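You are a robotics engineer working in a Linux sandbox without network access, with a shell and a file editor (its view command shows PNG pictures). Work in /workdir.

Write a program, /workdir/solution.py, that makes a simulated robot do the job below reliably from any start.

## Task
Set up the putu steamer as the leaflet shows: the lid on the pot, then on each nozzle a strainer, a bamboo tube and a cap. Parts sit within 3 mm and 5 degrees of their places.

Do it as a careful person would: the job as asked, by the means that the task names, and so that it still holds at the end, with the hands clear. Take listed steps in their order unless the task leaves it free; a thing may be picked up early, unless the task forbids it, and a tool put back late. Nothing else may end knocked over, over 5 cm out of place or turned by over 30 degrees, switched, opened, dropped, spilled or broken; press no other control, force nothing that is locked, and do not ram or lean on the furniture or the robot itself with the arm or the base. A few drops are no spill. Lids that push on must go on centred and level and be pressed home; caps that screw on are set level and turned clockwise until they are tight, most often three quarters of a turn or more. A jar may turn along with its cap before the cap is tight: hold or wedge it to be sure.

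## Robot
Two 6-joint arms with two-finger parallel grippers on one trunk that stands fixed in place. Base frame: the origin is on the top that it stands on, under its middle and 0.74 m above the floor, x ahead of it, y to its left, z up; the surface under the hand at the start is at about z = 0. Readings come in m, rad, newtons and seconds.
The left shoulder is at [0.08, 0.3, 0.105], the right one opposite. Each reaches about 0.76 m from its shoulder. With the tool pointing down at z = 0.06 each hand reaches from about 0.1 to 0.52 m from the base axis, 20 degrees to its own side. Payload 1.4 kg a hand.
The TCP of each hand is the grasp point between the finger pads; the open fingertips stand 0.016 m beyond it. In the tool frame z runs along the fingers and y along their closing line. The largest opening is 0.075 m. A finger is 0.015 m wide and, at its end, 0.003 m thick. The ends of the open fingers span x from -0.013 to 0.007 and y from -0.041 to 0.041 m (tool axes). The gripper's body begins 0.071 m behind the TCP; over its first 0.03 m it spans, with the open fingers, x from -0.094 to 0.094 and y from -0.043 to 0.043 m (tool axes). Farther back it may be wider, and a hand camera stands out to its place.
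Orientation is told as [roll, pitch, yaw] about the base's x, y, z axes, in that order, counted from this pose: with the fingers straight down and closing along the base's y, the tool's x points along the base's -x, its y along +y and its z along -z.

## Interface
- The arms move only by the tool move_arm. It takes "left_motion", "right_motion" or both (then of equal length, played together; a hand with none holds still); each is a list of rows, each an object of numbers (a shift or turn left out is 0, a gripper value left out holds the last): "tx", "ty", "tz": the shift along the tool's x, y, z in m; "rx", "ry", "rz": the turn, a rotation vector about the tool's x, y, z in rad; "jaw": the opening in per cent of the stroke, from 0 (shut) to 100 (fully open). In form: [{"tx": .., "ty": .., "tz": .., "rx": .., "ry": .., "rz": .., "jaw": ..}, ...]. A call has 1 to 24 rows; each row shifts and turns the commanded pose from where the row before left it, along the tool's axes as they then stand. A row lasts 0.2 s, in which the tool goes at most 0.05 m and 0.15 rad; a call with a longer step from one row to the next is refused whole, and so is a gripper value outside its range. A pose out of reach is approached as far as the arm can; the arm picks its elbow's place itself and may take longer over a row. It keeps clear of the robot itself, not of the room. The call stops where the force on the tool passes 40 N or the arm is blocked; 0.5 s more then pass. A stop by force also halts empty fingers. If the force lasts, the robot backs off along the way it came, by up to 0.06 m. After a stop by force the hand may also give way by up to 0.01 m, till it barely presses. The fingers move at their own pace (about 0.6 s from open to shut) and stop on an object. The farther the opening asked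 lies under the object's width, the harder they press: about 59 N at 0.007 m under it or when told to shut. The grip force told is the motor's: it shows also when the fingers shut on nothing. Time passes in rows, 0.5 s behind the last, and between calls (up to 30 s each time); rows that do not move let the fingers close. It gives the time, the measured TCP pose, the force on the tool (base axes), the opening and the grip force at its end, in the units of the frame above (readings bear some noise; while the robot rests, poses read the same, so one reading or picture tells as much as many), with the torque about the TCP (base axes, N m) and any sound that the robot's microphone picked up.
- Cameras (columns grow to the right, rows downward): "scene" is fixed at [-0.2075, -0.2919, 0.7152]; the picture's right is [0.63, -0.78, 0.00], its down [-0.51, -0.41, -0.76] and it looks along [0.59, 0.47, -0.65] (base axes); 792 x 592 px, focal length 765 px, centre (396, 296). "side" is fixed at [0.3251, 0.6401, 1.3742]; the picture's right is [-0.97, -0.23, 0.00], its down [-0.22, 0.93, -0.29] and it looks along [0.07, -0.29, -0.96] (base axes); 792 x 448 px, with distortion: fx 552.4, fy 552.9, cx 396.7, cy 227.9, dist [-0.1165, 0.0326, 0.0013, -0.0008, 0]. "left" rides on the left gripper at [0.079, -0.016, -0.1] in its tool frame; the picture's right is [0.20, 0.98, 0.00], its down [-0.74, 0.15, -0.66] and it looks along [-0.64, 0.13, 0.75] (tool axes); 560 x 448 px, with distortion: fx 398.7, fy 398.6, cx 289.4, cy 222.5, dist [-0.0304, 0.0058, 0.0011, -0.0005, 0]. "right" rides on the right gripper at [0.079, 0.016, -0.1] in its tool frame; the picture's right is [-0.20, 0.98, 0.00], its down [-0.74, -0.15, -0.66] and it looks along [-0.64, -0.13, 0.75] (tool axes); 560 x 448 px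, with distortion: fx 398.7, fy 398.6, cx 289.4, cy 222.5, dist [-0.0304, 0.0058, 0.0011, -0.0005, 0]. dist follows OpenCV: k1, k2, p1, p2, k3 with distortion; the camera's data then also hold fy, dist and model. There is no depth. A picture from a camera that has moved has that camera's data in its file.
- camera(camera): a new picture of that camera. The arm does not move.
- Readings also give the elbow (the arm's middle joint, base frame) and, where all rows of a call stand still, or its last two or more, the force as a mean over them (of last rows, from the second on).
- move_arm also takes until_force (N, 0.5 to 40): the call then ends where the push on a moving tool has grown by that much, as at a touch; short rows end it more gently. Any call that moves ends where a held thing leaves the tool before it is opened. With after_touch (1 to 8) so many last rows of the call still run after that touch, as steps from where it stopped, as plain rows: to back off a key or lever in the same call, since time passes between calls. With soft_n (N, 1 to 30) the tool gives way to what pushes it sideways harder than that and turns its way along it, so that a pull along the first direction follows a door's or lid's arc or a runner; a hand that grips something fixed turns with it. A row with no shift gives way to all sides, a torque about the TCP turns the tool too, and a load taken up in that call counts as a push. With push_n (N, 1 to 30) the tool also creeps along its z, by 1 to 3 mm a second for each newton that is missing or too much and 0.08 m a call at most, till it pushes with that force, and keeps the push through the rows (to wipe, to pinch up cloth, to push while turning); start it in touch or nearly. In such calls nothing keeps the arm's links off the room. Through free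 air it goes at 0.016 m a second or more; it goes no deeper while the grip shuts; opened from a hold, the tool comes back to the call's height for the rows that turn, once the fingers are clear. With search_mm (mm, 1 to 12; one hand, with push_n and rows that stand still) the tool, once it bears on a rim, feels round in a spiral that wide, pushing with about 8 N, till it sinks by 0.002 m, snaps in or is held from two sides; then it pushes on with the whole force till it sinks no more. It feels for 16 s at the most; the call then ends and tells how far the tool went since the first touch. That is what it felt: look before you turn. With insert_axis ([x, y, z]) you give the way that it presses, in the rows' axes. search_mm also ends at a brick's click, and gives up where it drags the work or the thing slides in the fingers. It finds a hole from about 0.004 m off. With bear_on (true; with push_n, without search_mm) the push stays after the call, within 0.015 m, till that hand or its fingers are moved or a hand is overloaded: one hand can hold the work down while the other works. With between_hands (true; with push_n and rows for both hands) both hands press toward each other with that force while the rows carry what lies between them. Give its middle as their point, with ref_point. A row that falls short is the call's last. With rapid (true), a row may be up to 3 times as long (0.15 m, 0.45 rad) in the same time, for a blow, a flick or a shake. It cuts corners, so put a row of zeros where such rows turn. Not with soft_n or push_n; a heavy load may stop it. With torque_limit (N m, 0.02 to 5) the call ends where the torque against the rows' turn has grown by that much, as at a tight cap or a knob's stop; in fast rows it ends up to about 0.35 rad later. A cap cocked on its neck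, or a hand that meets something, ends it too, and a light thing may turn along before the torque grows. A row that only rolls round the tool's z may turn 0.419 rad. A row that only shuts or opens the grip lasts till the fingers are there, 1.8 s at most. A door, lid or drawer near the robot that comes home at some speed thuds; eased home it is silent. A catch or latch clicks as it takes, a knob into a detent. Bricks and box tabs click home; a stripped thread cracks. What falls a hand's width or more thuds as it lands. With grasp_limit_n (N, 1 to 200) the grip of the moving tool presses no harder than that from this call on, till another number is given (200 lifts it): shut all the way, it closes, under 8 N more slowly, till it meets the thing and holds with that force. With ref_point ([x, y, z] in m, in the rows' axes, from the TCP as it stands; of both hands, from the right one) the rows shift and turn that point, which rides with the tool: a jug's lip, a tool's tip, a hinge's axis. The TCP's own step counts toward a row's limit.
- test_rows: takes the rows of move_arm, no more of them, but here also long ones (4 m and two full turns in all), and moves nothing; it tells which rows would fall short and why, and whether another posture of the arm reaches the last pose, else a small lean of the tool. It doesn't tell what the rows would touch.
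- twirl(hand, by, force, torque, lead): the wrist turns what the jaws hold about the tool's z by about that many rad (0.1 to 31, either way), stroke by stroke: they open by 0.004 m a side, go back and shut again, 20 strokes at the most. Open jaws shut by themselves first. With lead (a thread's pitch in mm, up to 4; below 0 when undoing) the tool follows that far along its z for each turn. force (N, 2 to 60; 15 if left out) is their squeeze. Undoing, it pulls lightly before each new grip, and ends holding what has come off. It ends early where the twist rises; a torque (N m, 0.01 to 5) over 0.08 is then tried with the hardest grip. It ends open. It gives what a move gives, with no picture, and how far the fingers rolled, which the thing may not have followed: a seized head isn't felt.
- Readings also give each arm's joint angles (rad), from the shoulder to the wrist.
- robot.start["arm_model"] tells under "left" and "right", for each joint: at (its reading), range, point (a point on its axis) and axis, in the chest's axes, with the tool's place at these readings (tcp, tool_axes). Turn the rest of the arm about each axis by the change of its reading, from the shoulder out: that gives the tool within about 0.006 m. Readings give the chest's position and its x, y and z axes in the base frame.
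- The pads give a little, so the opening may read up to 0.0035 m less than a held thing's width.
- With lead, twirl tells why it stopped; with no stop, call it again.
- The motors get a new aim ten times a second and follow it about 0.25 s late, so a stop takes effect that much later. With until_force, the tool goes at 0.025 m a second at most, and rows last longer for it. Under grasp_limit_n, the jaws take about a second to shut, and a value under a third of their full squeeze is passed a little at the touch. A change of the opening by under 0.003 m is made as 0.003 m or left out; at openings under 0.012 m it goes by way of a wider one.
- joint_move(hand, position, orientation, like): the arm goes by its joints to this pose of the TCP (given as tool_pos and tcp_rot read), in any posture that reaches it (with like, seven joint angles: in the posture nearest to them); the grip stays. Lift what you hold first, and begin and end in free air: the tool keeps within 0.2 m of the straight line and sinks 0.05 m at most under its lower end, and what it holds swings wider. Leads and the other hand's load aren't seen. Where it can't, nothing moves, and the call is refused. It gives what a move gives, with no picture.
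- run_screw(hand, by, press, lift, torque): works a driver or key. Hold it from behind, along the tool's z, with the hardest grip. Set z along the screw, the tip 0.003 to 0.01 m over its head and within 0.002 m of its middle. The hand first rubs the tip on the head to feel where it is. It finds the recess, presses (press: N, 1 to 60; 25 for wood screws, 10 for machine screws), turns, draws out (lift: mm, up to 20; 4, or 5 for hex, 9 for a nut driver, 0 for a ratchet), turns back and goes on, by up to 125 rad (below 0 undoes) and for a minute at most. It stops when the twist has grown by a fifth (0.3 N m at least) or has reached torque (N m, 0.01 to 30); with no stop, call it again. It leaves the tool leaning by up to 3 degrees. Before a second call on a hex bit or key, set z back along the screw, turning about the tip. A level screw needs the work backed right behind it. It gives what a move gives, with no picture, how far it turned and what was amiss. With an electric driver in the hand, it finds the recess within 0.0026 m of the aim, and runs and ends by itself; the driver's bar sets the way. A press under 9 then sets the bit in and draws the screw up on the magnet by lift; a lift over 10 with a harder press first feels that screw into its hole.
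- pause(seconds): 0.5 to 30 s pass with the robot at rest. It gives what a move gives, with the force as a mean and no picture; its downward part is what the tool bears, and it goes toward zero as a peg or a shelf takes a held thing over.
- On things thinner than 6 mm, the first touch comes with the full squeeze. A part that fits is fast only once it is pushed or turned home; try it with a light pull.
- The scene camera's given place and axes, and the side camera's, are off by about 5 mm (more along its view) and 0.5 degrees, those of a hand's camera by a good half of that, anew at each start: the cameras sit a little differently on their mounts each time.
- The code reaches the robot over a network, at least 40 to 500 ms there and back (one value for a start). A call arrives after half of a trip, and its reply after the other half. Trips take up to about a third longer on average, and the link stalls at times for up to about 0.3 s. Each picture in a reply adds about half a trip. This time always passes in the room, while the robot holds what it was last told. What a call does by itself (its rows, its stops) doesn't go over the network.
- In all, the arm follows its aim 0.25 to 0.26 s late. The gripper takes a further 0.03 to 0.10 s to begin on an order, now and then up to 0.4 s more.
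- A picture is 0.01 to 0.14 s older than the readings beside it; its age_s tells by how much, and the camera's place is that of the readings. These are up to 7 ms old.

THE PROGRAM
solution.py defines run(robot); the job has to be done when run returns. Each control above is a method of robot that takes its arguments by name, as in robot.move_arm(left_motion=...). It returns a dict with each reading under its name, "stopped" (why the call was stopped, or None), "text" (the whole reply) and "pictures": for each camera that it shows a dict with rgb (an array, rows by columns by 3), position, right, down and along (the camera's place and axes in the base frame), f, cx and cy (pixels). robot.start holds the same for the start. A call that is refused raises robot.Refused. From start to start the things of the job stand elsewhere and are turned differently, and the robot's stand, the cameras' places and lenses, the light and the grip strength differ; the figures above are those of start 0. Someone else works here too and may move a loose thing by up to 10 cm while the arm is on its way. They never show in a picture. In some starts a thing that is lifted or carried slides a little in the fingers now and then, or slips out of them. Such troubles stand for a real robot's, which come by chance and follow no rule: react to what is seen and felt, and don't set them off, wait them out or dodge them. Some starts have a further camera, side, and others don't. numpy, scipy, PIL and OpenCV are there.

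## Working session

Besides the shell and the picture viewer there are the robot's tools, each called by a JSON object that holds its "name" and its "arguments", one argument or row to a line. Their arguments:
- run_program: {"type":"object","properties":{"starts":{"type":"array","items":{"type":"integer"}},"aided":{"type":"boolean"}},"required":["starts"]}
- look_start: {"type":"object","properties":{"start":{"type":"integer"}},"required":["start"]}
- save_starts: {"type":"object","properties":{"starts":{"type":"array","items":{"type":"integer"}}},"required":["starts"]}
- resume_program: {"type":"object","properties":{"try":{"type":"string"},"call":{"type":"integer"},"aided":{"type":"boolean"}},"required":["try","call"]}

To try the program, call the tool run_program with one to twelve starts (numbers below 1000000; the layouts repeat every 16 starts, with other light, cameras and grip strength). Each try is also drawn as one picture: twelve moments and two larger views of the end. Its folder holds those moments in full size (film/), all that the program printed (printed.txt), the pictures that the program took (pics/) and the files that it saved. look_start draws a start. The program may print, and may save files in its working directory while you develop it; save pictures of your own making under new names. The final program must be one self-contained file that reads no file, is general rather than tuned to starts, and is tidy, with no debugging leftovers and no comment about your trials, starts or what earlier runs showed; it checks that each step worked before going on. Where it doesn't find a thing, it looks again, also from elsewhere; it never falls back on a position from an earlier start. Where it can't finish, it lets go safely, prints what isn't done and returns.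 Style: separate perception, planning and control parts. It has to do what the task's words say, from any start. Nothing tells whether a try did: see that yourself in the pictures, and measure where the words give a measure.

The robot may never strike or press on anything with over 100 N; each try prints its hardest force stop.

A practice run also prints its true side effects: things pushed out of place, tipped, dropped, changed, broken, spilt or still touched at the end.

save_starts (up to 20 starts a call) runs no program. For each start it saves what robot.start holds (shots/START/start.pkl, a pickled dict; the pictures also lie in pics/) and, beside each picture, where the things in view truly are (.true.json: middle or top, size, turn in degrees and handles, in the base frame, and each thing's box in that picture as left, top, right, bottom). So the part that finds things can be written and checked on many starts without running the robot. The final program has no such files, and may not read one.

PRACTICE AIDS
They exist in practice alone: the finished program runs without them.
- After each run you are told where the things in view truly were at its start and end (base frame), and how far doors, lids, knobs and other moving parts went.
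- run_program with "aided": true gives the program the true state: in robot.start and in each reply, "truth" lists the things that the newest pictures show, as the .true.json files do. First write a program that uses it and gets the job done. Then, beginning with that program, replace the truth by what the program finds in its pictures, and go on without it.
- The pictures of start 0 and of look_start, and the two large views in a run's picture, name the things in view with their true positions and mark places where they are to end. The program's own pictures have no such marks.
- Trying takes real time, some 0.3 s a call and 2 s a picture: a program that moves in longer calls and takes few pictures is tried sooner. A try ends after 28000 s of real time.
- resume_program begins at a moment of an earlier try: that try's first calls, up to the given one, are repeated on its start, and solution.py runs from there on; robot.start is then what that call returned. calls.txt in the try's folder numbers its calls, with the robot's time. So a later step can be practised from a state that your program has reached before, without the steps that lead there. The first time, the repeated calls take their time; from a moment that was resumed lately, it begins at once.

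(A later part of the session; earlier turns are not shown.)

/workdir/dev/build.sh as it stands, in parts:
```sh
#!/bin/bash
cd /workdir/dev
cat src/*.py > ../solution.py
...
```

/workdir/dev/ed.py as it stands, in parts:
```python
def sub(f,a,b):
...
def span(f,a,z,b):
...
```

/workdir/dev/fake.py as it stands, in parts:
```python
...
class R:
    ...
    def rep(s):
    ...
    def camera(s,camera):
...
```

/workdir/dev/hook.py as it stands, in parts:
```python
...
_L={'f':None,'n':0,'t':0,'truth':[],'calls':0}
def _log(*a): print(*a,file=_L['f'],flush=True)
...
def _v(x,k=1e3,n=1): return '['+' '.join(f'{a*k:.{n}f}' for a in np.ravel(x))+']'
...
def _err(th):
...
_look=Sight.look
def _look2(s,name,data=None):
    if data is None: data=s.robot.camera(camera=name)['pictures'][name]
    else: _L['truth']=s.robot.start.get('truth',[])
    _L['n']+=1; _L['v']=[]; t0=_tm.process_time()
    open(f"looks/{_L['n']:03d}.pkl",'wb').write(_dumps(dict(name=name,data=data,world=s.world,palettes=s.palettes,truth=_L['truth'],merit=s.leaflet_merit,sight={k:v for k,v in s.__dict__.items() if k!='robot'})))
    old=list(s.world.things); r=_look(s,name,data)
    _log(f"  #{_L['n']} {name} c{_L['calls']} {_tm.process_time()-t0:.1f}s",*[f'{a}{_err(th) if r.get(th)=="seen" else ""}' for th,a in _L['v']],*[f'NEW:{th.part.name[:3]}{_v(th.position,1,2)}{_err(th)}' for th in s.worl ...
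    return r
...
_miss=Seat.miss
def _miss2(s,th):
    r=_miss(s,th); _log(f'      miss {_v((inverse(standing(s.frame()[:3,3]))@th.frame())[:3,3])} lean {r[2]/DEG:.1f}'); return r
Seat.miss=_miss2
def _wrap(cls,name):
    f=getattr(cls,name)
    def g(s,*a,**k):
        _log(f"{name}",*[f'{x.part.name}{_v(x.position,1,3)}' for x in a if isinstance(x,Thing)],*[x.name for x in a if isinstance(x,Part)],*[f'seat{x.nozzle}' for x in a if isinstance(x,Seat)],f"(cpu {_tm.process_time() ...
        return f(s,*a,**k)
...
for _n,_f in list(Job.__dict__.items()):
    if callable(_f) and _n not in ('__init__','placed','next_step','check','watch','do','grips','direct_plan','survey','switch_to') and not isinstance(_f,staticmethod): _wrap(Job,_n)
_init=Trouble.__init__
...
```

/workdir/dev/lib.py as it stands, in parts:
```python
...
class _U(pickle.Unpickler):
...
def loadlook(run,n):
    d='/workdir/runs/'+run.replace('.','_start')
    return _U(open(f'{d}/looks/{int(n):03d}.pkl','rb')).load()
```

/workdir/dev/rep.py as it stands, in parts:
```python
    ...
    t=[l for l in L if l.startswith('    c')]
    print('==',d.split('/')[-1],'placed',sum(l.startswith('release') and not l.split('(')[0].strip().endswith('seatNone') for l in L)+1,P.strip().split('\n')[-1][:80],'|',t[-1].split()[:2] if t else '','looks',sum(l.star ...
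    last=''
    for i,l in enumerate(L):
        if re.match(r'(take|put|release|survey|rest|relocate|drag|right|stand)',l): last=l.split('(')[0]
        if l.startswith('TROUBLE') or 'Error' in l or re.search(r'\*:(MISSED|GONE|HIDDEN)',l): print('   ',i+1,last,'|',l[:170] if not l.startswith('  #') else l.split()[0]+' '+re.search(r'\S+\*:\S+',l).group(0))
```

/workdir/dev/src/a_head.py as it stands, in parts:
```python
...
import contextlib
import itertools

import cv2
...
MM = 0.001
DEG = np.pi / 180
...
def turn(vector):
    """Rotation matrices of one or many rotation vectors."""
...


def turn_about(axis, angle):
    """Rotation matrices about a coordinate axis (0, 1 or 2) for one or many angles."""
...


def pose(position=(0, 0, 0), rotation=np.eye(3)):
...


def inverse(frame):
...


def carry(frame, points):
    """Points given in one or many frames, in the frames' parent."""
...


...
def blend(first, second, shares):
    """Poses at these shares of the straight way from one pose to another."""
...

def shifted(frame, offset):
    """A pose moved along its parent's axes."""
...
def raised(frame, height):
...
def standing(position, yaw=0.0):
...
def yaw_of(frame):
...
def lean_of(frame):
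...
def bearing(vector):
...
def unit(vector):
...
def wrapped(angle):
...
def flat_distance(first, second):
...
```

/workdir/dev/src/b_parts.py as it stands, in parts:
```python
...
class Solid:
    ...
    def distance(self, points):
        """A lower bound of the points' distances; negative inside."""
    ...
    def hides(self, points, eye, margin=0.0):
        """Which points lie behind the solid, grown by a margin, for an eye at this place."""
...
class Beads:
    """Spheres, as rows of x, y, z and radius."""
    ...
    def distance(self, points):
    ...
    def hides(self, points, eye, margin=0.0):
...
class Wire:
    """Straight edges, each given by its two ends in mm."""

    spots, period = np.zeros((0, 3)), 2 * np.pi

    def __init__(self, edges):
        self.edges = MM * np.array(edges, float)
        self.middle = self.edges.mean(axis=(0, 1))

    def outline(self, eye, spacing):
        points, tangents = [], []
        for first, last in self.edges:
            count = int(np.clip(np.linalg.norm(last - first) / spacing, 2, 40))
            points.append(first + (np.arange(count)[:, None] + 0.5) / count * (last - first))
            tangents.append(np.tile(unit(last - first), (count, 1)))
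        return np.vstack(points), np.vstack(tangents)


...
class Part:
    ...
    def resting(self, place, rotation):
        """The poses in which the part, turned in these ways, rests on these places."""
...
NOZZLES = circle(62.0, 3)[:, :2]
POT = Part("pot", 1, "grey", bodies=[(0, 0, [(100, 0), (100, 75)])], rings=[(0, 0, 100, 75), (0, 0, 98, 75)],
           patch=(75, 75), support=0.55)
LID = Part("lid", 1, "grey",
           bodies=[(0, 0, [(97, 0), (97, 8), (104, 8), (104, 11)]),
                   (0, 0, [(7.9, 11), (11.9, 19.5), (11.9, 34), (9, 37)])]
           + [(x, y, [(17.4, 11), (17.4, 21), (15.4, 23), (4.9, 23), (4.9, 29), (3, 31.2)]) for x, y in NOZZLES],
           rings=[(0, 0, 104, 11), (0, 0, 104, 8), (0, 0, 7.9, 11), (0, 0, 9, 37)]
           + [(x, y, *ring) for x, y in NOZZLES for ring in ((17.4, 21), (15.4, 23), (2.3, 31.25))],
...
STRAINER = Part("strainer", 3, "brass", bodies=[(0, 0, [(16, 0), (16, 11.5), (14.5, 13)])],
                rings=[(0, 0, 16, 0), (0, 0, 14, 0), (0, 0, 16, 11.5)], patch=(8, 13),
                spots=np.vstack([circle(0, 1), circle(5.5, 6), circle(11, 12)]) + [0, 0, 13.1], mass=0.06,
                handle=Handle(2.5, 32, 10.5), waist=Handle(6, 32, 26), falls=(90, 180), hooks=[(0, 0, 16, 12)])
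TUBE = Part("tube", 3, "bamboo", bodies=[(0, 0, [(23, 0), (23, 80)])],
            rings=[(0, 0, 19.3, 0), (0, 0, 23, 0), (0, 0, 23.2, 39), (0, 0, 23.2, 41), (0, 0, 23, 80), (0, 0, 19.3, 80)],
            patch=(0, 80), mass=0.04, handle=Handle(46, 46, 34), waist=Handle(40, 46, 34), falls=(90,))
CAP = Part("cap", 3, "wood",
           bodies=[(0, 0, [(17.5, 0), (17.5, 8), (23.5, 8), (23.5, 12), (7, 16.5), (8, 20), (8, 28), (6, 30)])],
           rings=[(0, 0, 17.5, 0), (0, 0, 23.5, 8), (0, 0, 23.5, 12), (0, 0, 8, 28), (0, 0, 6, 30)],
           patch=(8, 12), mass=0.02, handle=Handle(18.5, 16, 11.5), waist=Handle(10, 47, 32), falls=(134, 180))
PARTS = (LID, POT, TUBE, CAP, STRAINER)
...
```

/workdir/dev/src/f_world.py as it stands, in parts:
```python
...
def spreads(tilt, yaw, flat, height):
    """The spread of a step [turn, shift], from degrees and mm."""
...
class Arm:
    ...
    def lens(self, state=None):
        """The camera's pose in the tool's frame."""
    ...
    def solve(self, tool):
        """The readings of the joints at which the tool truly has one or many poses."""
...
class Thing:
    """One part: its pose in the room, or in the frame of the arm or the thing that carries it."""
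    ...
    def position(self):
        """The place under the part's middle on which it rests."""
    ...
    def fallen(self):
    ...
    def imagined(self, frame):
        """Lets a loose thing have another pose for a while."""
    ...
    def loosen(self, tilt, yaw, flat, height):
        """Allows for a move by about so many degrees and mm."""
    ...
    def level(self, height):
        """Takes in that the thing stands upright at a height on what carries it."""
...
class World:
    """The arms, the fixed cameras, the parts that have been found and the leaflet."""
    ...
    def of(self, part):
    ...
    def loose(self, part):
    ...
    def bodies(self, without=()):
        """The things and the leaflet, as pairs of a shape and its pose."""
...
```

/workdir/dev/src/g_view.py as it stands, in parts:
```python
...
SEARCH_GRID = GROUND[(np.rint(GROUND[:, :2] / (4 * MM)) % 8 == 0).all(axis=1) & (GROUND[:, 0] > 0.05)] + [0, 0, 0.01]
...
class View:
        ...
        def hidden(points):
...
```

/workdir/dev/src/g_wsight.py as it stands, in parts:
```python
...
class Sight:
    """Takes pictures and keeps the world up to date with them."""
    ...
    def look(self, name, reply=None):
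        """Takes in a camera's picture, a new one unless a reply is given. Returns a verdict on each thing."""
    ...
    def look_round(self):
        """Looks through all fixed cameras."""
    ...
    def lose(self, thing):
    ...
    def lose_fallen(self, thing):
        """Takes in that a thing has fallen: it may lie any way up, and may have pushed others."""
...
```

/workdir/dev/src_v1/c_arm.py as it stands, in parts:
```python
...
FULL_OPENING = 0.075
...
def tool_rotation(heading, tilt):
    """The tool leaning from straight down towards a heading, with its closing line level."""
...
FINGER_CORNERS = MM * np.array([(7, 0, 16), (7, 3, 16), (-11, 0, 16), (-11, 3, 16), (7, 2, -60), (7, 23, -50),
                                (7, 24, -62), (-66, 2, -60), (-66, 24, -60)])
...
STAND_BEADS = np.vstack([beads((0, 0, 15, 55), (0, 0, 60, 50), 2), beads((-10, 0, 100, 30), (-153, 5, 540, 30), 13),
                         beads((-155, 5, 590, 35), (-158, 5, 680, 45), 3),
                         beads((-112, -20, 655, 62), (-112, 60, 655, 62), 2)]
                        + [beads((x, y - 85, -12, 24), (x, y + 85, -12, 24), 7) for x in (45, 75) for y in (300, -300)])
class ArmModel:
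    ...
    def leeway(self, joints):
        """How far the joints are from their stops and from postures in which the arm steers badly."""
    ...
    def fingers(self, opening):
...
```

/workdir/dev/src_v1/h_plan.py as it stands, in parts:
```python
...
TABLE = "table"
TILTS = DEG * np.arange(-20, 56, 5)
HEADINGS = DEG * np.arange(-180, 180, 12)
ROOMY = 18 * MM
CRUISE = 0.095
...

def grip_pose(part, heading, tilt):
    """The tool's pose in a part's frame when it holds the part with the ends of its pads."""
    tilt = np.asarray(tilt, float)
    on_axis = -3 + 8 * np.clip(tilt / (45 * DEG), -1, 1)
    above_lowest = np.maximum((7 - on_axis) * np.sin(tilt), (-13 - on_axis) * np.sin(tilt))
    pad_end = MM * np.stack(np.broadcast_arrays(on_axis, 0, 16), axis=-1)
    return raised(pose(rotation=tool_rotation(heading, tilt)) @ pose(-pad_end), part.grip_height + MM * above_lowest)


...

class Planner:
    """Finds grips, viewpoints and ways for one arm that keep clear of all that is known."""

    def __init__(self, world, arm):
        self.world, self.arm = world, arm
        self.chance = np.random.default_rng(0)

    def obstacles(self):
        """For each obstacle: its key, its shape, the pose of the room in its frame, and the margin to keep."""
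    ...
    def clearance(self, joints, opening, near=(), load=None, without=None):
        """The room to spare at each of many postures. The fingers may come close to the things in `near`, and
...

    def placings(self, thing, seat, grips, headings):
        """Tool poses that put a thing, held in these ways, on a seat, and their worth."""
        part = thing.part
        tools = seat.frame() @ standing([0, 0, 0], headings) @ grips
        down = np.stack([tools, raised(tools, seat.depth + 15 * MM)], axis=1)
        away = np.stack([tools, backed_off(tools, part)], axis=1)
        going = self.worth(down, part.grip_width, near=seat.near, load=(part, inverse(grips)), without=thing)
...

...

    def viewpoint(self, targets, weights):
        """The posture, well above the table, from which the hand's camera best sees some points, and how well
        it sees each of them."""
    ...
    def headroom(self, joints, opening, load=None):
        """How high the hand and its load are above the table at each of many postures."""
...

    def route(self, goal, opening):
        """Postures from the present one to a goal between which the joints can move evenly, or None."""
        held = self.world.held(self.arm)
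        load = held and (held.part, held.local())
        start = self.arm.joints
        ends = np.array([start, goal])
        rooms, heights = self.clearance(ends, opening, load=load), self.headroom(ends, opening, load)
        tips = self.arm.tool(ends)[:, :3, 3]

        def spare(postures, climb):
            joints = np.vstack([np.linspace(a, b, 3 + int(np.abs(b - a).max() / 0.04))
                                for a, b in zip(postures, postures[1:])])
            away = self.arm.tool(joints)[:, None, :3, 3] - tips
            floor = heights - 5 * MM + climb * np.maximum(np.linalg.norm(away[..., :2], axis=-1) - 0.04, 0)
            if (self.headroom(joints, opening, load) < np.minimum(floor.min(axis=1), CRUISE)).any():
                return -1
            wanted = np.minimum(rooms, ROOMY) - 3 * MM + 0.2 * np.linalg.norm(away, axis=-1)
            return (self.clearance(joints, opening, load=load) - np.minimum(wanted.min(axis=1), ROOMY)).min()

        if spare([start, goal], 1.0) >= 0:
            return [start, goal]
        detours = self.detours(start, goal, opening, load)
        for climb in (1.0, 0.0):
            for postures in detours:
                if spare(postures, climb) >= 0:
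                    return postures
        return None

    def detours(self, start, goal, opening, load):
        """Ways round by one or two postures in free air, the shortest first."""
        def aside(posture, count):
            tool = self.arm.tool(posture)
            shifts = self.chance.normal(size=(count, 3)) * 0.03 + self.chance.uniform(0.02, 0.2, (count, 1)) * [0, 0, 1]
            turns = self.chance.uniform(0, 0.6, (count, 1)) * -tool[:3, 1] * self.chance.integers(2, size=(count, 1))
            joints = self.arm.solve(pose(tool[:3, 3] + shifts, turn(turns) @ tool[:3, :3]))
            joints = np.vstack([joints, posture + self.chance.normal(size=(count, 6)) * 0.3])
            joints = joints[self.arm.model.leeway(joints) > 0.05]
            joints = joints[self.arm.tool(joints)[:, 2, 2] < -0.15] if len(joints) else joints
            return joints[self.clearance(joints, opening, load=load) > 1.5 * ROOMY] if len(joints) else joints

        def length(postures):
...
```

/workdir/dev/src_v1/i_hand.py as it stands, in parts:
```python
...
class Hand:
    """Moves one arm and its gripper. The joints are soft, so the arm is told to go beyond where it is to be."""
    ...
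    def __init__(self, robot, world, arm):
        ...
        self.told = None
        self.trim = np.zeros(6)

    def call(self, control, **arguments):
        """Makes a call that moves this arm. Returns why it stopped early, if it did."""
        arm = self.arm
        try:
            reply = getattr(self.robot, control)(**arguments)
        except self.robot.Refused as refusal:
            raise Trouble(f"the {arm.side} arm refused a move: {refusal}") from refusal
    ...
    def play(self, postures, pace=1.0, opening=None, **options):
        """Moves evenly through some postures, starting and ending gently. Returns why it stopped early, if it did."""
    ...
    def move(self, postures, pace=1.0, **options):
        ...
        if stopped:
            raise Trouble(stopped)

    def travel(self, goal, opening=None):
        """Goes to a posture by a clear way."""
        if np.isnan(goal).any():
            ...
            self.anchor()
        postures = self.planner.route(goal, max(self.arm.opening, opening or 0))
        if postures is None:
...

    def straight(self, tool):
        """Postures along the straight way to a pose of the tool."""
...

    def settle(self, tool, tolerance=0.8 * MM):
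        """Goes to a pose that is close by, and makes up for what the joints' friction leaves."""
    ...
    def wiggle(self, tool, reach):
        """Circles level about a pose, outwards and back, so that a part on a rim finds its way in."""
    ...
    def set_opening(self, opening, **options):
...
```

```bash
cd /workdir/dev; cat > /tmp/e3.py <<'E'
import sys; sys.path.insert(0,'/workdir/dev')
from ed import *
sub('b_parts.py','spots, period = np.zeros((0, 3)), 2 * np.pi','spots = np.zeros((0, 3))')
sub('h_plan.py','np.arange(-20, 56, 5)','np.arange(-45, 56, 5)')
span('h_plan.py','def grip_pose(','class Planner:','''Plan = collections.namedtuple("Plan", "hand thing grip target")


def grip_pose(heading, tilt):
    """The tool's pose when the ends of its pads close about the z axis and reach down to the origin."""
    on_axis = -3 + 8 * np.clip(tilt / (45 * DEG), -1, 1)
    above_lowest = np.maximum((7 - on_axis) * np.sin(tilt), (-13 - on_axis) * np.sin(tilt))
    pad_end = MM * np.stack(np.broadcast_arrays(on_axis, 0, 16), axis=-1)
    return raised(pose(rotation=tool_rotation(heading, tilt)) @ pose(-pad_end), MM * above_lowest)


def upright_tilt(grip):
    """The tool's tilt at which a thing that it holds in this way stands upright."""
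    return np.arctan2(-grip[..., 2, 0], -grip[..., 2, 2])


def backed_off(tool, handle):
    """The pose from which the open hand comes down on a part, and to which it leaves again."""
    way = [0, 0, 1] - tool[..., :3, 2]
    return shifted(tool, way / np.maximum(way[..., 2:], 1) * (handle.rise + 20 * MM))


def wide_opening(handle):
    return min(handle.width + 24 * MM, FULL_OPENING)


def narrow_opening(handle):
    return handle.width + 12 * MM


class Trouble(Exception):
    """A step can't be done, or didn't go as planned."""


class Seat:
    """Where a part belongs: a pose on the thing that carries it.

    depth: how far the part sinks from where it could first touch; around: what else it comes close to.
    """

    headings = HEADINGS

    def __init__(self, base, offset, depth, around=(), nozzle=None):
        self.base, self.offset, self.depth, self.nozzle = base, pose(offset), depth, nozzle
        self.near = [base, *around]

    def frame(self):
        return self.base.frame() @ self.offset

    def tools(self, part, grips, headings):
        """The tool's poses that put a part, held in these ways, on the seat."""
        return self.frame() @ standing([0, 0, 0], headings) @ grips

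    def miss(self, thing):
        """The level shift from the seat to a thing, the thing's height above it, and its lean."""
        local = inverse(self.frame()) @ thing.frame()
        return self.frame()[:3, :2] @ local[:2, 3], local[2, 3], lean_of(local)

    def bears(self, thing):
        """Whether a thing sits in the seat."""
        aside, height, lean = self.miss(thing)
        if thing.part is LID:
            return np.linalg.norm(aside) < 15 * MM and abs(height) < 2.5 * MM and lean < 1.2 * DEG
        return np.linalg.norm(aside) < 3.5 * MM and abs(height) < 2.7 * MM and lean < 4 * DEG


class Spot:
    """A free place on the table, and the lean with which a part is to be put there."""

    near, depth = (TABLE,), 0.0

    def __init__(self, place, lean, headings=HEADINGS):
        self.place, self.lean, self.headings = place, lean, headings

    def tools(self, part, grips, headings):
        """The tool's poses that rest a part, held in these ways, on the spot or bring it as low as the fingers go."""
        first, second = (wrapped(upright_tilt(grips) + lean) for lean in (self.lean, -self.lean))
        turned = tool_rotation(headings, np.where(np.abs(first - 5 * DEG) < np.abs(second - 5 * DEG), first, second))
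        tools = part.resting(self.place, turned @ inverse(grips)[..., :3, :3]) @ grips
        return raised(tools, np.maximum(2 * MM - carry(tools, FINGER_CORNERS[:4])[..., 2].min(axis=-1), 0))


''')
span('h_plan.py','    def placings(','    def viewpoint(','''    def placings(self, thing, handle, target, grips, headings):
        """Tool poses that put a thing, held in these ways, on a seat or a spot, and their worth."""
        tools = target.tools(thing.part, grips, headings)
        options = dict(near=target.near, without=thing)
        going = self.worth(np.stack([tools, raised(tools, target.depth + 15 * MM)], axis=1), handle.width,
                           load=(thing.part, inverse(grips)), **options)
        leaving = self.worth(np.stack([tools, backed_off(tools, handle)], axis=1), narrow_opening(handle), **options)
        return tools, np.minimum(going, leaving)

    def pickings(self, thing, grips):
        """The worth of taking a thing from where it is in these ways; the camera should keep it in sight."""
        tools = thing.frame() @ grips
        start = backed_off(tools, thing.handle)
        way = np.stack([tools, blend(tools, start, 0.5), start, raised(tools, 25 * MM)], axis=1)
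        near = [TABLE] + [other for other in self.world.things
                          if other.part.distance(carry(inverse(other.frame()), thing.position)) < 12 * MM]
        scores = self.worth(way, wide_opening(thing.handle), near=near)
        top = thing.position + [0, 0, 2 * thing.part.depth(thing.frame())]
        for poses, gain in ((start, 0.6), (tools, 0.3)):
            lenses, blocked = (poses @ self.arm.lens())[:, :3, 3], np.zeros(len(grips), bool)
            for shape, frame in self.world.bodies(near):
                blocked |= shape.hides(carry(inverse(frame), lenses), carry(inverse(frame), top), 8 * MM)
            scores += gain * (~blocked & (scores > 0))
        return scores

    @staticmethod
    def grips(thing):
        """The ways to hold a thing, as poses of the tool in its frame; the closing line crosses the thing's axis."""
        headings, tilts = (values.ravel() for values in np.meshgrid(HEADINGS, TILTS))
        if not thing.fallen:
            return raised(grip_pose(headings, tilts), thing.handle.height)
        frame = thing.frame()
        square = np.abs(np.sin(headings) * np.sin(lean_of(frame))) < 0.1
        ends = carry(frame, [0, 0, thing.handle.height])
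        ends[2] = max(ends[2] - 10 * MM, thing.position[2] + 2.5 * MM)
        return inverse(frame) @ shifted(grip_pose(headings[square] + bearing(frame[:3, 2]), tilts[square]), ends)

    def grip(self, thing, targets):
        """The best grip for taking a thing and putting it on the first target that allows one: its worth, the
        grip and the target; or None."""
        grips = self.grips(thing)
        taking = self.pickings(thing, grips)
        grips, taking = grips[taking > 0], taking[taking > 0]
        if not len(grips):
            return None
        taking += self.whim * self.chance.random(len(grips)) - 0.8 * np.arccos(-(thing.frame() @ grips)[:, 2, 2].clip(-1, 1))
        _, examples, kind = np.unique(np.rint(upright_tilt(grips) / (5 * DEG)), return_index=True, return_inverse=True)
        for target in targets:
            headings = np.tile(target.headings, len(examples))
            held = np.repeat(grips[examples], len(target.headings), axis=0)
            putting = self.placings(thing, thing.handle, target, held, headings)[1].reshape(len(examples), -1).max(axis=1)
            if putting.max() > 0:
                scores = np.where(putting[kind] > 0, taking + putting[kind], -np.inf)
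                return scores.max(), grips[scores.argmax()], target
        return None

    def room_for(self, thing, places):
        """The gap that a thing would leave to all others at these places on the table."""
        shapes = self.world.bodies([thing]) + [(Beads(STAND_BEADS), np.eye(4))]
        gaps = [shape.distance(carry(inverse(frame), places * [1, 1, 0] + [0, 0, 0.01])) for shape, frame in shapes]
        return np.min(gaps, axis=0) - thing.part.radius

    def free_places(self, thing, toward):
        """Free places for a thing, the nearest to a point first. They lie among the places where things have
        stood, and so on the table top."""
        hull = ConvexHull(np.array(self.world.footprints)[:, :2], qhull_options="QJ").equations
        places = SEARCH_GRID[(SEARCH_GRID[:, :2] @ hull[:, :2].T + hull[:, 2]).max(axis=1) < 0] * [1, 1, 0]
        room = self.room_for(thing, places)
        order = np.argsort(np.linalg.norm(places - toward, axis=1) - 3 * np.minimum(room, 0.06))
        return places[order[room[order] > 15 * MM]]

    def raking(self, thing):
        """Four poses in which the shut fingers come down behind a far thing and draw it nearer; or None."""
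        hooks = thing.part.hooks
        if not len(hooks):
            return None
        radial = bearing(thing.position - self.arm.model.origin)
        hook, heading, tilt, roll = (values.ravel() for values in np.meshgrid(
            np.arange(len(hooks)), radial + DEG * np.arange(-40, 41, 10), DEG * np.arange(30, 59, 4), [-np.pi / 2, np.pi / 2]))
        outwards = carry(standing([0, 0, 0], heading), [1, 0, 0])
        tips = carry(thing.frame(), hooks[:, [0, 1, 3]])[hook] + (hooks[hook, 2:3] + 7 * MM) * outwards
        tools = pose(tips, tool_rotation(heading, tilt) @ turn_about(2, roll)) @ pose(MM * np.array([3, 0, -16]))
        drawn = shifted(tools, -45 * MM * outwards)
        ways = np.stack([raised(tools, 20 * MM), tools, drawn, raised(drawn, 30 * MM)], axis=1)
        scores = self.worth(ways, 0.0, near=[TABLE, thing])
        scores[self.room_for(thing, thing.position - 45 * MM * outwards) < 5 * MM] = -1
        return ways[np.argmax(np.where(scores > 0, scores - 2 * tilt, -np.inf))] if scores.max() > 0 else None

''')
sub('h_plan.py','''        self.chance = np.random.default_rng(0)
''','''        self.chance = np.random.default_rng(0)
        self.whim = 0.0  # how much chance has a say in the choice of a grip
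''')
span('h_plan.py','    def route(',None,'''    def route(self, goal, opening):
        """Postures from the present one to a goal between which the joints can move evenly, and whether the
        way is roomy. The hand climbs over the work and keeps its distance, as far as there is such a way."""
        held = self.world.held(self.arm)
        load = held and (held.part, held.local())
        ends = np.array([self.arm.joints, goal])
        rooms, heights = self.clearance(ends, opening, load=load), self.headroom(ends, opening, load)
        tips = self.arm.tool(ends)[:, :3, 3]

        def clear(joints, climb, widening):
            away = self.arm.tool(joints)[:, None, :3, 3] - tips
            floor = heights - 5 * MM + climb * np.maximum(np.linalg.norm(away[..., :2], axis=-1) - 0.04, 0)
            wanted = np.minimum(rooms, widening * ROOMY) - 3 * MM + 0.2 * widening * np.linalg.norm(away, axis=-1)
            return ((self.headroom(joints, opening, load) >= np.minimum(floor.min(axis=1), CRUISE))
                    & (self.clearance(joints, opening, load=load) >= np.minimum(wanted.min(axis=1), widening * ROOMY)))

        nodes = np.vstack([ends, self.waypoints(*ends)])
        for demands in ((1.0, 1.0), (0.0, 1.0), (0.0, 0.25)):
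            postures = shortest_way(nodes, lambda joints: clear(joints, *demands))
            if postures is not None:
                return postures, demands[1] == 1
        raise Trouble(f"the {self.arm.side} arm finds no clear way")

    def waypoints(self, start, goal):
        """Postures above, around and between two others."""
        found, count = [], 50
        for posture in (start, (start + goal) / 2, goal):
            tool = self.arm.tool(posture)
            rises = self.chance.uniform(0.01, 0.2, (count, 1))
            shifts = rises * ([0, 0, 1] + self.chance.normal(size=(count, 3)) * 0.4)
            turns = 4 * rises * self.chance.random((count, 1)) * -tool[:3, 1] * self.chance.integers(2, size=(count, 1))
            found += [self.arm.solve(pose(tool[:3, 3] + shifts, turn(turns) @ tool[:3, :3])),
                      self.arm.solve(raised(tool, rises[:6, 0])), posture + self.chance.normal(size=(count, 6)) * 2.5 * rises]
        joints = np.vstack(found)
        joints = joints[self.arm.model.leeway(joints) > 0.05]
        return joints[self.arm.tool(joints)[:, 2, 2] < -0.15]


def shortest_way(nodes, clear):
    """A way from the first of some postures to the second by way of others, or None; `clear` tests postures."""
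    @functools.cache
    def passable(first, last):
        return clear(np.linspace(nodes[first], nodes[last], 3 + int(np.abs(nodes[last] - nodes[first]).max() / 0.03))).all()

    if passable(0, 1):
        return nodes[:2]
    nodes = nodes[clear(nodes) | (np.arange(len(nodes)) < 2)]
    lengths = cdist(*[nodes * [1.5, 1.5, 1.2, 0.7, 0.6, 0.4]] * 2)
    costs = 0.05 + lengths + 0.5 * lengths ** 2
    for _ in range(200):
        totals, onward = dijkstra(costs, indices=1, return_predecessors=True)
        if np.isinf(totals[0]):
            break
        way = [0]
        while way[-1] != 1:
            way.append(onward[way[-1]])
        blocked = [pair for pair in zip(way, way[1:]) if not passable(*pair)]
        if not blocked:
            short = [0]
            while short[-1] != 1:
                short.append(next(node for node in way[::-1] if passable(short[-1], node)))
            return nodes[short]
        for first, last in blocked:
            costs[first, last] = costs[last, first] = 0
    return None
''')
sub('a_head.py','import itertools\n','import functools\nimport itertools\n')
# ---- hand
sub('i_hand.py','''        self.trim = np.zeros(6)

    def call''','''        self.trim = np.zeros(6)
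        self.handle = None

    def grips(self):
        """Whether the fingers are as far apart as the handle is wide that they were closed on."""
        return abs(self.arm.opening + 1.5 * MM - self.handle.width) < 3.5 * MM

    def call''')
sub('i_hand.py','''            raise Trouble(stopped)
''','''            raise Trouble(stopped)
        if self.arm.load and not self.grips():
            raise Trouble(f"the {self.arm.side} hand has lost what it held")
''')
span('i_hand.py','        postures = self.planner.route(','    def straight','''        if opening is not None and opening < self.arm.opening:
            self.set_opening(opening)
        postures, roomy = self.planner.route(goal, max(self.arm.opening, opening or 0))
        self.trim = np.zeros(6)
        self.move(postures[1:], 0.3 if not roomy else 0.5 if self.arm.load else 0.9, opening=opening)

''')
E
python /tmp/e3.py; cat > src/j_job.py <<'E'


# ======================================================================================================
# The job
# ======================================================================================================

REST = np.array([0, -0.3, 1.6, 1.2, np.pi / 2, 0])
STEP_LIMIT = 45
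SETBACK_LIMIT = 8


class Job:
    """Works through the leaflet's steps, going by what is seen to be in place."""

    def __init__(self, robot):
        self.robot = robot
        self.world = World(robot.start)
        self.sight = Sight(robot, self.world)
        self.hands = [Hand(robot, self.world, arm) for arm in self.world.arms.values()]
        self.hand = self.hands[0]
        self.views = {hand: 0 for hand in self.hands}

    # --- the order of work ---

    def do(self):
        """Does the job as far as it can be done, and leaves the hands empty and clear."""
        self.begin()
        setbacks = 0
        for _ in range(STEP_LIMIT):
            try:
                if self.step():
                    return
                setbacks = 0
            except Trouble as trouble:
                print("Setback:", trouble)
                setbacks += 1
                self.recover()
            if setbacks >= SETBACK_LIMIT:
                break
            for hand in self.hands:
                hand.planner.whim = 0.3 * max(setbacks - 1, 0)
        with contextlib.suppress(Trouble):
            self.rest()

    def step(self):
        """Does the next thing that is needed. Tells whether the job is done."""
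        self.survey()
        self.audit()
        part, seats = self.next_step()
        if part:
            self.fill(part, seats)
            return False
        self.inspect()
        self.rest()
        self.sight.look_round()
        return not self.next_step()[0]

    def undone(self):
        """The parts that aren't in their places."""
        lacking = {part: part.count - sum(bool(thing.seat) for thing in self.world.of(part))
                   for part in (LID, STRAINER, TUBE, CAP)}
        return [f"{count} of {part.count} {part.name}s" if part.count > 1 else f"the {part.name}"
                for part, count in lacking.items() if count]

    def placed(self, part, nozzle=None):
        return next((thing for thing in self.world.of(part) if thing.seat and thing.seat.nozzle == nozzle), None)

    def next_step(self):
        """The kind of part that comes next, and the seats that still lack one."""
        pots, lid = self.world.of(POT), self.placed(LID)
        if not lid:
            return LID, [Seat(pot, [0, 0, 67 * MM], 8 * MM) for pot in pots[:1]]
        for part in (STRAINER, TUBE, CAP):
            seats = []
            for nozzle, (x, y) in enumerate(MM * NOZZLES):
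                if self.placed(part, nozzle):
                    continue
                if part is STRAINER:
                    seats.append(Seat(lid, [x, y, 23 * MM], 8 * MM, [lid.carrier], nozzle))
                elif part is TUBE:
                    seats.append(Seat(lid, [x, y, 11 * MM], 25 * MM, [lid.carrier, self.placed(STRAINER, nozzle)], nozzle))
                else:
                    seats.append(Seat(self.placed(TUBE, nozzle), [0, 0, 72 * MM], 8 * MM, [], nozzle))
            if seats:
                return part, seats
        return None, []

    def fill(self, part, seats):
        """Puts one part on one of some seats, or else brings one a step closer to that."""
        self.sight.look_round()
        things = [thing for thing in self.world.loose(part) if thing.confirmed]
        if not things or not seats:
            raise Trouble(f"no {part.name} is found" if seats else "the pot isn't found")
        strays = [thing for thing in things if thing.position[2] > 0.05]
        for choice in filter(None, (strays, things)):
            plan = self.onward_plan(choice, seats) or self.relay_plan(choice, seats)
            if plan:
                return self.carry_out(plan)
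        for thing, hand in itertools.product(things, self.hands):
            if not thing.fallen and hand.planner.raking(thing) is not None:
                return self.rake(hand, thing)
        raise Trouble(f"no {part.name} can be reached")

    # --- choosing a hand, a thing, a grip and a target ---

    def direct_plan(self, things, targets):
        """A plan for one of some things and the first target that allows one; the hand at work comes first."""
        for hand in sorted(self.hands, key=lambda hand: hand is not self.hand):
            found = [(hand.planner.grip(thing, targets), thing) for thing in things]
            found = [(targets.index(entry[2]), -entry[0], Plan(hand, thing, *entry[1:])) for entry, thing in found if entry]
            if found:
                return min(found, key=lambda entry: entry[:2])[2]
        return None

    def onward_plan(self, things, seats):
        """A plan that seats a thing, the far seats first, or else turns a fallen one towards upright."""
        origin = self.hand.arm.model.origin
        plan = self.direct_plan([thing for thing in things if not thing.fallen],
                                sorted(seats, key=lambda seat: -flat_distance(seat.frame()[:3, 3], origin)))
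        for thing in things:
            if thing.fallen and not plan:
                leans = [max(lean_of(thing.frame()) - turn * DEG, 0) for turn in (92, 78)]
                leans += [np.pi - lean for lean in leans if thing.part is TUBE]
                places = self.handy_places(thing)
                plan = self.direct_plan([thing], [Spot(place, lean) for lean in leans for place in places])
        return plan

    def handy_places(self, thing):
        """Free places on the table at a good distance from the nearer arm, on the side of a thing."""
        origin = min((hand.arm.model.origin for hand in self.hands), key=lambda at: flat_distance(at, thing.position))
        toward = (origin + 0.3 * unit((thing.position - origin) * [1, 1, 0])) * [1, 1, 0]
        return self.hand.planner.free_places(thing, toward)[:60:6]

    def relay_plan(self, things, seats):
        """A plan that moves a thing to a place on the table from which there is an onward plan."""
        for thing in things:
            midway = self.hand.planner.free_places(thing, (thing.position + seats[0].frame()[:3, 3]) / 2)[:60:3]
            for place in self.handy_places(thing) if thing.fallen else midway:
                spot = Spot(place, lean_of(thing.frame()) if thing.fallen else 0.0)
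                plan = self.direct_plan([thing], [spot])
                if not plan:
                    continue
                tools, worth = plan.hand.planner.placings(thing, thing.handle, spot, plan.grip, HEADINGS)
                for index in np.argsort(-worth)[:min((worth > 0).sum(), 9 if thing.fallen else 1):3]:
                    with thing.imagined(tools[index] @ inverse(plan.grip)):
                        if self.onward_plan([thing], seats):
                            spot.headings = HEADINGS[index] + DEG * np.array([0, -5, 5]) if thing.fallen else HEADINGS
                            return plan
        return None

    # --- looking ---

    def begin(self):
        """Takes in the first pictures, and draws both hands back from the work."""
        for name in [*self.world.fixed, *self.world.arms]:
            self.sight.look(name, self.robot.start)
        for hand in self.hands:
            arm = hand.arm
            with contextlib.suppress(Trouble):
                inwards = unit((arm.model.origin - arm.tool()[:3, 3]) * [1, 1, 0])
                hand.move(hand.straight(shifted(arm.tool(), 0.07 * inwards + [0, 0, 0.04])), 0.6)
                self.sight.look(arm.side)
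                hand.travel(REST)
                self.sight.look(arm.side)
        self.sight.look_round()

    def survey(self):
        """Looks from place to place until all parts are found and the arm's errors are known."""
        world, sight, hand = self.world, self.sight, self.hand
        interest = {}
        for _ in range(8):
            things = [thing for thing in world.things if not thing.carrier or thing.part is LID]
            unsure = [not thing.carrier and (not thing.confirmed or thing.misses > 0) for thing in things]
            missing = any(len(world.of(part)) < part.count for part in PARTS)
            if not any(unsure) and not missing and self.views[hand] >= 3:
                return
            targets = np.vstack([SEARCH_GRID] + [carry(thing.frame(), [0, 0, thing.part.patch[1]]) for thing in things])
            weights = [(1.0 if doubt else 0.15) * interest.get(thing, 1) for thing, doubt in zip(things, unsure)]
            posture, quality = hand.planner.viewpoint(
                targets, np.r_[5 * missing * sight.promise / sight.promise.sum(), weights])
            sight.promise *= 1 - 0.7 * quality[:len(SEARCH_GRID)]
            for thing, share in zip(things, quality[len(SEARCH_GRID):]):
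                interest[thing] = interest.get(thing, 1) * (1 - 0.7 * share)
            hand.travel(posture, FULL_OPENING)
            sight.look(hand.arm.side)
            self.views[hand] += 1
            if self.views[hand] == 3:
                sight.leaflet_merit = 0.0
            if missing:
                sight.look_round()

    def inspect(self):
        """Looks at the finished steamer from close by."""
        hand = self.hand
        with contextlib.suppress(Trouble):
            tops = np.array([carry(thing.frame(), thing.part.middle) for thing in self.world.of(CAP) + self.world.of(TUBE)])
            hand.travel(hand.planner.viewpoint(tops, np.ones(len(tops)))[0], FULL_OPENING)
            self.sight.look(hand.arm.side)
        self.audit()

    def audit(self):
        """Counts as placed what is seen to sit in its seat, and no longer what is seen to have left it."""
        for thing in list(self.world.things):
            if thing.seat and not self.world.bears(thing):
                if thing.misses > 5 and thing.part is not LID:
                    self.sight.lose_fallen(thing)
                elif not thing.seat.bears(thing):
                    thing.seat = None
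                    thing.put(thing.frame(), spreads(2, 2, 2, 2))
        part, seats = self.next_step()
        for seat in seats:
            for thing in [thing for thing in self.world.loose(part) if thing.confirmed and seat.bears(thing)][:1]:
                self.assign(thing, seat)
                self.fix(thing, seat)

    def check(self, thing):
        """Looks with the hand's camera; a thing has to be where it was, unless it is hidden. Tells which it is."""
        verdict = self.sight.look(self.hand.arm.side).get(thing)
        if verdict not in ("seen", "hidden") or thing not in self.world.things:
            raise Trouble(f"the {thing.part.name} isn't where it was")
        return verdict == "seen"

    def watch(self, thing):
        """Looks how a thing lies in the fingers, where it may have slid."""
        thing.loosen(1, 0.5, 1, 1)
        seen = self.check(thing)
        if thing.part is LID or not seen:
            self.sight.look_round()

    @staticmethod
    def assign(thing, seat):
        """Expects a thing at a seat."""
        frame = seat.frame() @ standing([0, 0, 0], yaw_of(inverse(seat.frame()) @ thing.frame()))
        thing.put(frame, spreads(3, 0.01 if thing.part.round else 5, 2.5, 3), seat.base)

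    @staticmethod
    def fix(thing, seat):
        """Counts a thing as placed."""
        thing.level(seat.offset[2, 3])
        thing.seat, thing.misses = seat, 0

    # --- handling ---

    def rest(self):
        self.hand.travel(REST)

    def switch_to(self, hand):
        if hand is not self.hand:
            self.rest()
            self.hand = hand
            self.survey()

    def carry_out(self, plan):
        self.switch_to(plan.hand)
        self.take(plan.thing, plan.grip)
        if isinstance(plan.target, Seat):
            self.put(plan.thing, plan.target)
        else:
            self.lay(plan.thing, plan.target)

    def take(self, thing, grip):
        """Takes a thing and lifts it clear."""
        hand, arm, part, handle = self.hand, self.hand.arm, thing.part, thing.handle
        hand.travel(arm.solve(backed_off(thing.frame() @ grip, handle)), wide_opening(handle))
        if not self.check(thing):
            self.sight.look_round()
        if thing not in self.world.things or hand.planner.pickings(thing, grip[None])[0] < 0:
            raise Trouble(f"the planned grip on the {part.name} doesn't fit any more")
        hand.settle(backed_off(thing.frame() @ grip, handle), 3 * MM)
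        hand.move(hand.straight(raised(thing.frame() @ grip, 3 * MM)), 0.3, until_force=12)
        self.check(thing)
        hand.settle(thing.frame() @ grip, 1.2 * MM)
        hand.handle = handle
        hand.set_opening(0, grasp_limit_n=200 if part is LID else 30)
        if not hand.grips():
            thing.misses += 1
            raise Trouble(f"the fingers haven't closed on the {part.name}")
        lifted = hand.straight(raised(arm.tool(), (45 if thing.position[2] > 0.05 else 25) * MM))
        thing.put(thing.frame(), spreads(1, 1, 1.5, 0.7), arm)
        arm.load = part.mass
        hand.move([arm.joints, *lifted], 0.25)
        self.watch(thing)

    def bring(self, thing, target):
        """Carries the thing in the hand over a target. Returns how the tool's pose there follows from a height."""
        hand = self.hand
        worth = hand.planner.placings(thing, hand.handle, target, inverse(thing.local()), target.headings)[1]
        if worth.max() < 0:
            raise Trouble(f"the {thing.part.name} can't be put down there as it lies in the fingers")

        def above(height):
            return raised(target.tools(thing.part, inverse(thing.local()), target.headings[worth.argmax()]), height)

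        hand.travel(hand.arm.solve(above(target.depth + 15 * MM)))
        return above

    def put(self, thing, seat):
        """Seats the thing in the hand, lets go and checks the result."""
        hand, arm, part = self.hand, self.hand.arm, thing.part

        def miss():
            self.watch(thing)
            if seat.base not in self.world.things or seat.base.misses > 2:
                raise Trouble(f"the {seat.base.part.name} isn't where it was")
            return seat.miss(thing)

        above = self.bring(thing, seat)
        miss()
        # A heavy part drifts outwards as its weight comes off the soft arm.
        aim = 2.7 * MM * part.mass * unit((arm.model.origin - thing.position) * [1, 1, 0])
        for reach in MM * np.array([4, 6, 8, 10] if part is LID else [3, 4, 5]):
            for _ in range(4):
                hand.settle(shifted(above(seat.depth + 4 * MM), aim))
                aside, _, lean = miss()
                if np.linalg.norm(aside - aim) < 1.2 * MM and lean < 1.2 * DEG:
                    break
            hand.move(hand.straight(shifted(above(-3 * MM), aim)), 0.12)
            aside, height, _ = miss()
            if height > 2.3 * MM:
                hand.wiggle(shifted(above(-3 * MM), -np.clip(1.5 * aside, -reach, reach)), reach)
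                height = miss()[1]
            if height <= 2.3 * MM:
                return self.release(thing, seat)
            aim = np.clip(aim - 0.5 * aside, -2 * MM, 2 * MM)
            hand.move(hand.straight(raised(arm.tool(), 10 * MM)), 0.2)
        raise Trouble(f"the {part.name} doesn't go into its seat")

    def let_go(self):
        """Opens the fingers, after the arm has stopped bearing what they hold."""
        hand, arm = self.hand, self.hand.arm
        heavy, arm.load = arm.load > 0.2, 0.0
        if heavy:
            hand.play([arm.joints], 0.2)
        hand.set_opening(narrow_opening(hand.handle))

    def release(self, thing, seat):
        """Lets go of a thing on its seat, backs off and checks how it sits."""
        hand = self.hand
        self.let_go()
        self.assign(thing, seat)
        hand.move(hand.straight(backed_off(hand.arm.tool(), hand.handle)), 0.3)
        self.check(thing)
        if not seat.bears(thing):
            raise Trouble(f"the {thing.part.name} doesn't sit right")
        self.fix(thing, seat)

    def lay(self, thing, spot):
        """Puts the thing in the hand on the table, and looks how it has come to rest."""
        hand = self.hand
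        above = self.bring(thing, spot)
        thing.loosen(1, 0.5, 1, 1)
        self.sight.look(hand.arm.side)
        hand.settle(above(5 * MM), 2 * MM)
        hand.move(hand.straight(above(-2 * MM)), 0.12)
        self.let_go()
        self.sight.lose(thing)
        hand.move(hand.straight(backed_off(hand.arm.tool(), hand.handle)), 0.3)
        self.sight.look(hand.arm.side)
        self.sight.look_round()

    def rake(self, hand, thing):
        """Draws a thing that lies too far off for a grip nearer, with the tips of the shut fingers."""
        self.switch_to(hand)
        for stage in range(2):
            way = hand.planner.raking(thing)
            if way is None:
                raise Trouble(f"the {thing.part.name} can't be reached")
            hand.travel(hand.arm.solve(way[0]), 0.0)
            self.check(thing)
        press = (8 + 20 * thing.part.mass) * MM
        hand.settle(way[0], 1.5 * MM)
        hand.move(hand.straight(raised(way[1], -press)), 0.15)
        hand.move(hand.straight(raised(way[2], -press)), 0.12)
        self.sight.lose(thing)
        hand.move(hand.straight(way[3]), 0.3)
        self.sight.look_round()

    def set_down(self, thing):
        """Puts the thing in the hand on the nearest free place of the table, upright if it can be."""
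        hand, planner = self.hand, self.hand.planner
        for lean, place in itertools.product((0.0, lean_of(thing.frame())), planner.free_places(thing, thing.position)[:90:2]):
            spot = Spot(place, lean)
            if planner.placings(thing, hand.handle, spot, inverse(thing.local()), HEADINGS)[1].max() > 1.2:
                return self.lay(thing, spot)
        raise Trouble(f"there is no place to set the {thing.part.name} down")

    def recover(self):
        """Brings the hand back to free air, empty."""
        hand, arm = self.hand, self.hand.arm
        thing = self.world.held(arm)
        for _ in range(3):
            if thing and thing is self.world.held(arm) and hand.grips():
                with contextlib.suppress(Trouble):
                    hand.move(hand.straight(raised(arm.tool(), 15 * MM)), 0.2)
                with contextlib.suppress(Trouble):
                    return self.set_down(thing)
        with contextlib.suppress(Trouble):
            if thing and thing is self.world.held(arm):
                self.sight.lose_fallen(thing)
                self.let_go()
                self.suspect_seats(thing)
            for other in self.world.things:
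                if other.carrier and not other.seat:
                    other.put(other.frame(), spreads(3, 3, 3, 3))
            if arm.tool()[2, 3] < 0.21:
                hand.play(hand.straight(backed_off(arm.tool(), TUBE.handle)), 0.3)
        self.sight.look(arm.side)
        self.sight.look_round()

    def suspect_seats(self, fallen):
        """A thing that fell close to a free seat may have landed there."""
        part, seats = self.next_step()
        for seat in seats:
            if part is fallen.part and flat_distance(seat.frame()[:3, 3], fallen.position) < part.radius + 20 * MM:
                frame = standing(seat.frame()[:3, 3] + [0, 0, 3 * MM], yaw_of(fallen.frame()))
                self.world.things.append(Thing(part, self.world.belief, frame, spreads(6, 0.01 if part.round else 10, 5, 5)))


def run(robot):
    job = Job(robot)
    job.do()
    undone = job.undone()
    print("Not in place: " + ", ".join(undone) + "." if undone else "The steamer is set up.")
E
cat > /tmp/e4.py <<'E'
import sys; sys.path.insert(0,'/workdir/dev')
from ed import *
sub('hook.py','''def _look2(s,name,data=None):
    if data is None: data=s.robot.camera(camera=name)['pictures'][name]
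    else: _L['truth']=s.robot.start.get('truth',[])
''','''def _look2(s,name,reply=None):
    if reply is None: reply=s.robot.camera(camera=name)
    else: _L['truth']=s.robot.start.get('truth',[])
    data=reply['pictures'][name]
''')
sub('hook.py','r=_look(s,name,data)','r=_look(s,name,reply)')
sub('hook.py',"{_v(th.position,1,2)}{_err(th)}'","{_v(th.position,1,2)}{'L%.0f'%(lean_of(th.frame())/DEG) if lean_of(th.frame())>.05 else ''}{_err(th)}'".replace("'L%.0f'",'"L%.0f"').replace("else ''",'else ""')+"'")
sub('hook.py',"r=_miss(s,th); _log(f'      miss {_v((inverse(standing(s.frame()[:3,3]))@th.frame())[:3,3])} lean {r[2]/DEG:.1f}'); return r","""r=_miss(s,th)
    if not th.seat and np.linalg.norm(r[0])<.03: _log(f'      miss {_v((inverse(standing(s.frame()[:3,3]))@th.frame())[:3,3])} lean {r[2]/DEG:.1f}')
    return r""")
sub('hook.py',"'direct_plan','survey','switch_to')","'direct_plan','survey','switch_to','step','audit','undone','onward_plan','handy_places','carry_out','bring','let_go')")
sub('hook.py',"for x in a if isinstance(x,Seat)],","for x in a if isinstance(x,Seat)],*[f'spot{_v(x.place,1,2)}L{x.lean/DEG:.0f}' for x in a if isinstance(x,Spot)],")
sub('./rep.py',"sum(l.startswith('release') and not l.split('(')[0].strip().endswith('seatNone') for l in L)+1","sum(l.startswith('release') for l in L)")
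sub('./rep.py',"(take|put|release|survey|rest|relocate|drag|right|stand)","(take|put|release|fill|rest|lay|rake|begin|inspect)")
sub('./lib.py',"    return _U(open(f'{d}/looks/{int(n):03d}.pkl','rb')).load()","""    d=_U(open(f'{d}/looks/{int(n):03d}.pkl','rb')).load()
    for th in d['world'].things:
        if not hasattr(th,'attitude'): th.attitude=np.eye(4)
    for k,p in d['palettes'].items():
        if not hasattr(p,'samples'): p.samples=np.tile(p.table,(100,1))
    return d""")
E
python /tmp/e4.py; ./build.sh; cat fake.py | head -50
```

```text
# kinematic dry run: checks the code paths without the simulator
import sys,os,pickle
sys.path.insert(0,'/workdir'); os.makedirs('/tmp/fake',exist_ok=True); os.chdir('/tmp/fake')
import solution as S, numpy as np
from scipy.spatial.transform import Rotation
class R:
    class Refused(Exception): pass
    def __init__(s,n):
        s.start=pickle.load(open(f'/workdir/shots/{n}/start.pkl','rb')); s.T={k:S.read_pose(s.start,k) for k in('left','right')}; s.gap=dict(left=.075,right=.075); s.n=0
    def rep(s):
        d=dict(time_s=0,stopped=None)
        for k,T in s.T.items(): d.update({k+'_tool_pos':T[:3,3].tolist(),k+'_tcp_rot':Rotation.from_matrix(T[:3,:3]@S.TOOL_DOWN).as_euler('xyz').tolist(),k+'_finger_gap':s.gap[k],k+'_wrist_force':[0,0,0]})
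        return d
    def joint_move(s,hand,position,orientation,like): s.T[hand]=S.pose(position,Rotation.from_euler('xyz',orientation).as_matrix()@S.TOOL_DOWN); return s.rep()
    def move_arm(s,**k):
        for side in s.T:
            rows=k.get(side+'_motion',[]); assert len(rows)<=24
            for r in rows:
                st=np.array([r.get(a,0.) for a in('rx','ry','rz','tx','ty','tz')]); assert np.linalg.norm(st[:3])<=.15 and np.linalg.norm(st[3:])<=.05,st
                s.T[side]=s.T[side]@S.nudge(st)
        return s.rep()
    def camera(s,camera):
        d=dict(s.start['pictures'][camera])
        if camera in s.T:
            s.n+=1
            if s.n>int(sys.argv[2]): raise SystemExit
            C=s.T[camera]@S.inverse(S.read_pose(s.start,camera))@S.reported_pose(d); d.update(position=C[:3,3],right=C[:3,0],down=C[:3,1],along=C[:3,2],rgb=np.full_like(d['rgb'],100))
        return dict(pictures={camera:d})
S.run(R(int(sys.argv[1])))Traceback (most recent call last):
  File "<string>", line 1, in <module>
    import ast;ast.parse(open('../solution.py').read())
               ~~~~~~~~~^^^^^^^^^^^^^^^^^^^^^^^^^^^^^^^
    return compile(source, filename, mode, flags,
                   _feature_version=feature_version, optimize=optimize)
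  File "<unknown>", line 2274
    _log(f"  #{_L['n']} {name} c{_L['calls']} {_tm.process_time()-t0:.1f}s",*[f'{a}{_err(th) if r.get(th)=="seen" else ""}' for th,a in _L['v']],*[f'NEW:{th.part.name[:3]}{_v(th.position,1,2)}{"L%.0f"%(lean_of(th.frame())/DEG) if lean_of(th.frame())>.05 else ""}{_err(th)}'' for th in s.world.things if th not in old],*[f'DEL:{th.part.name[:3]}{_v(th.position,1,2)}' for th in old if th not in s.world.things])
                                                                                                                                                                                                                                                                                                                                                                             ^
SyntaxError: unterminated string literal (detected at line 2274)
```

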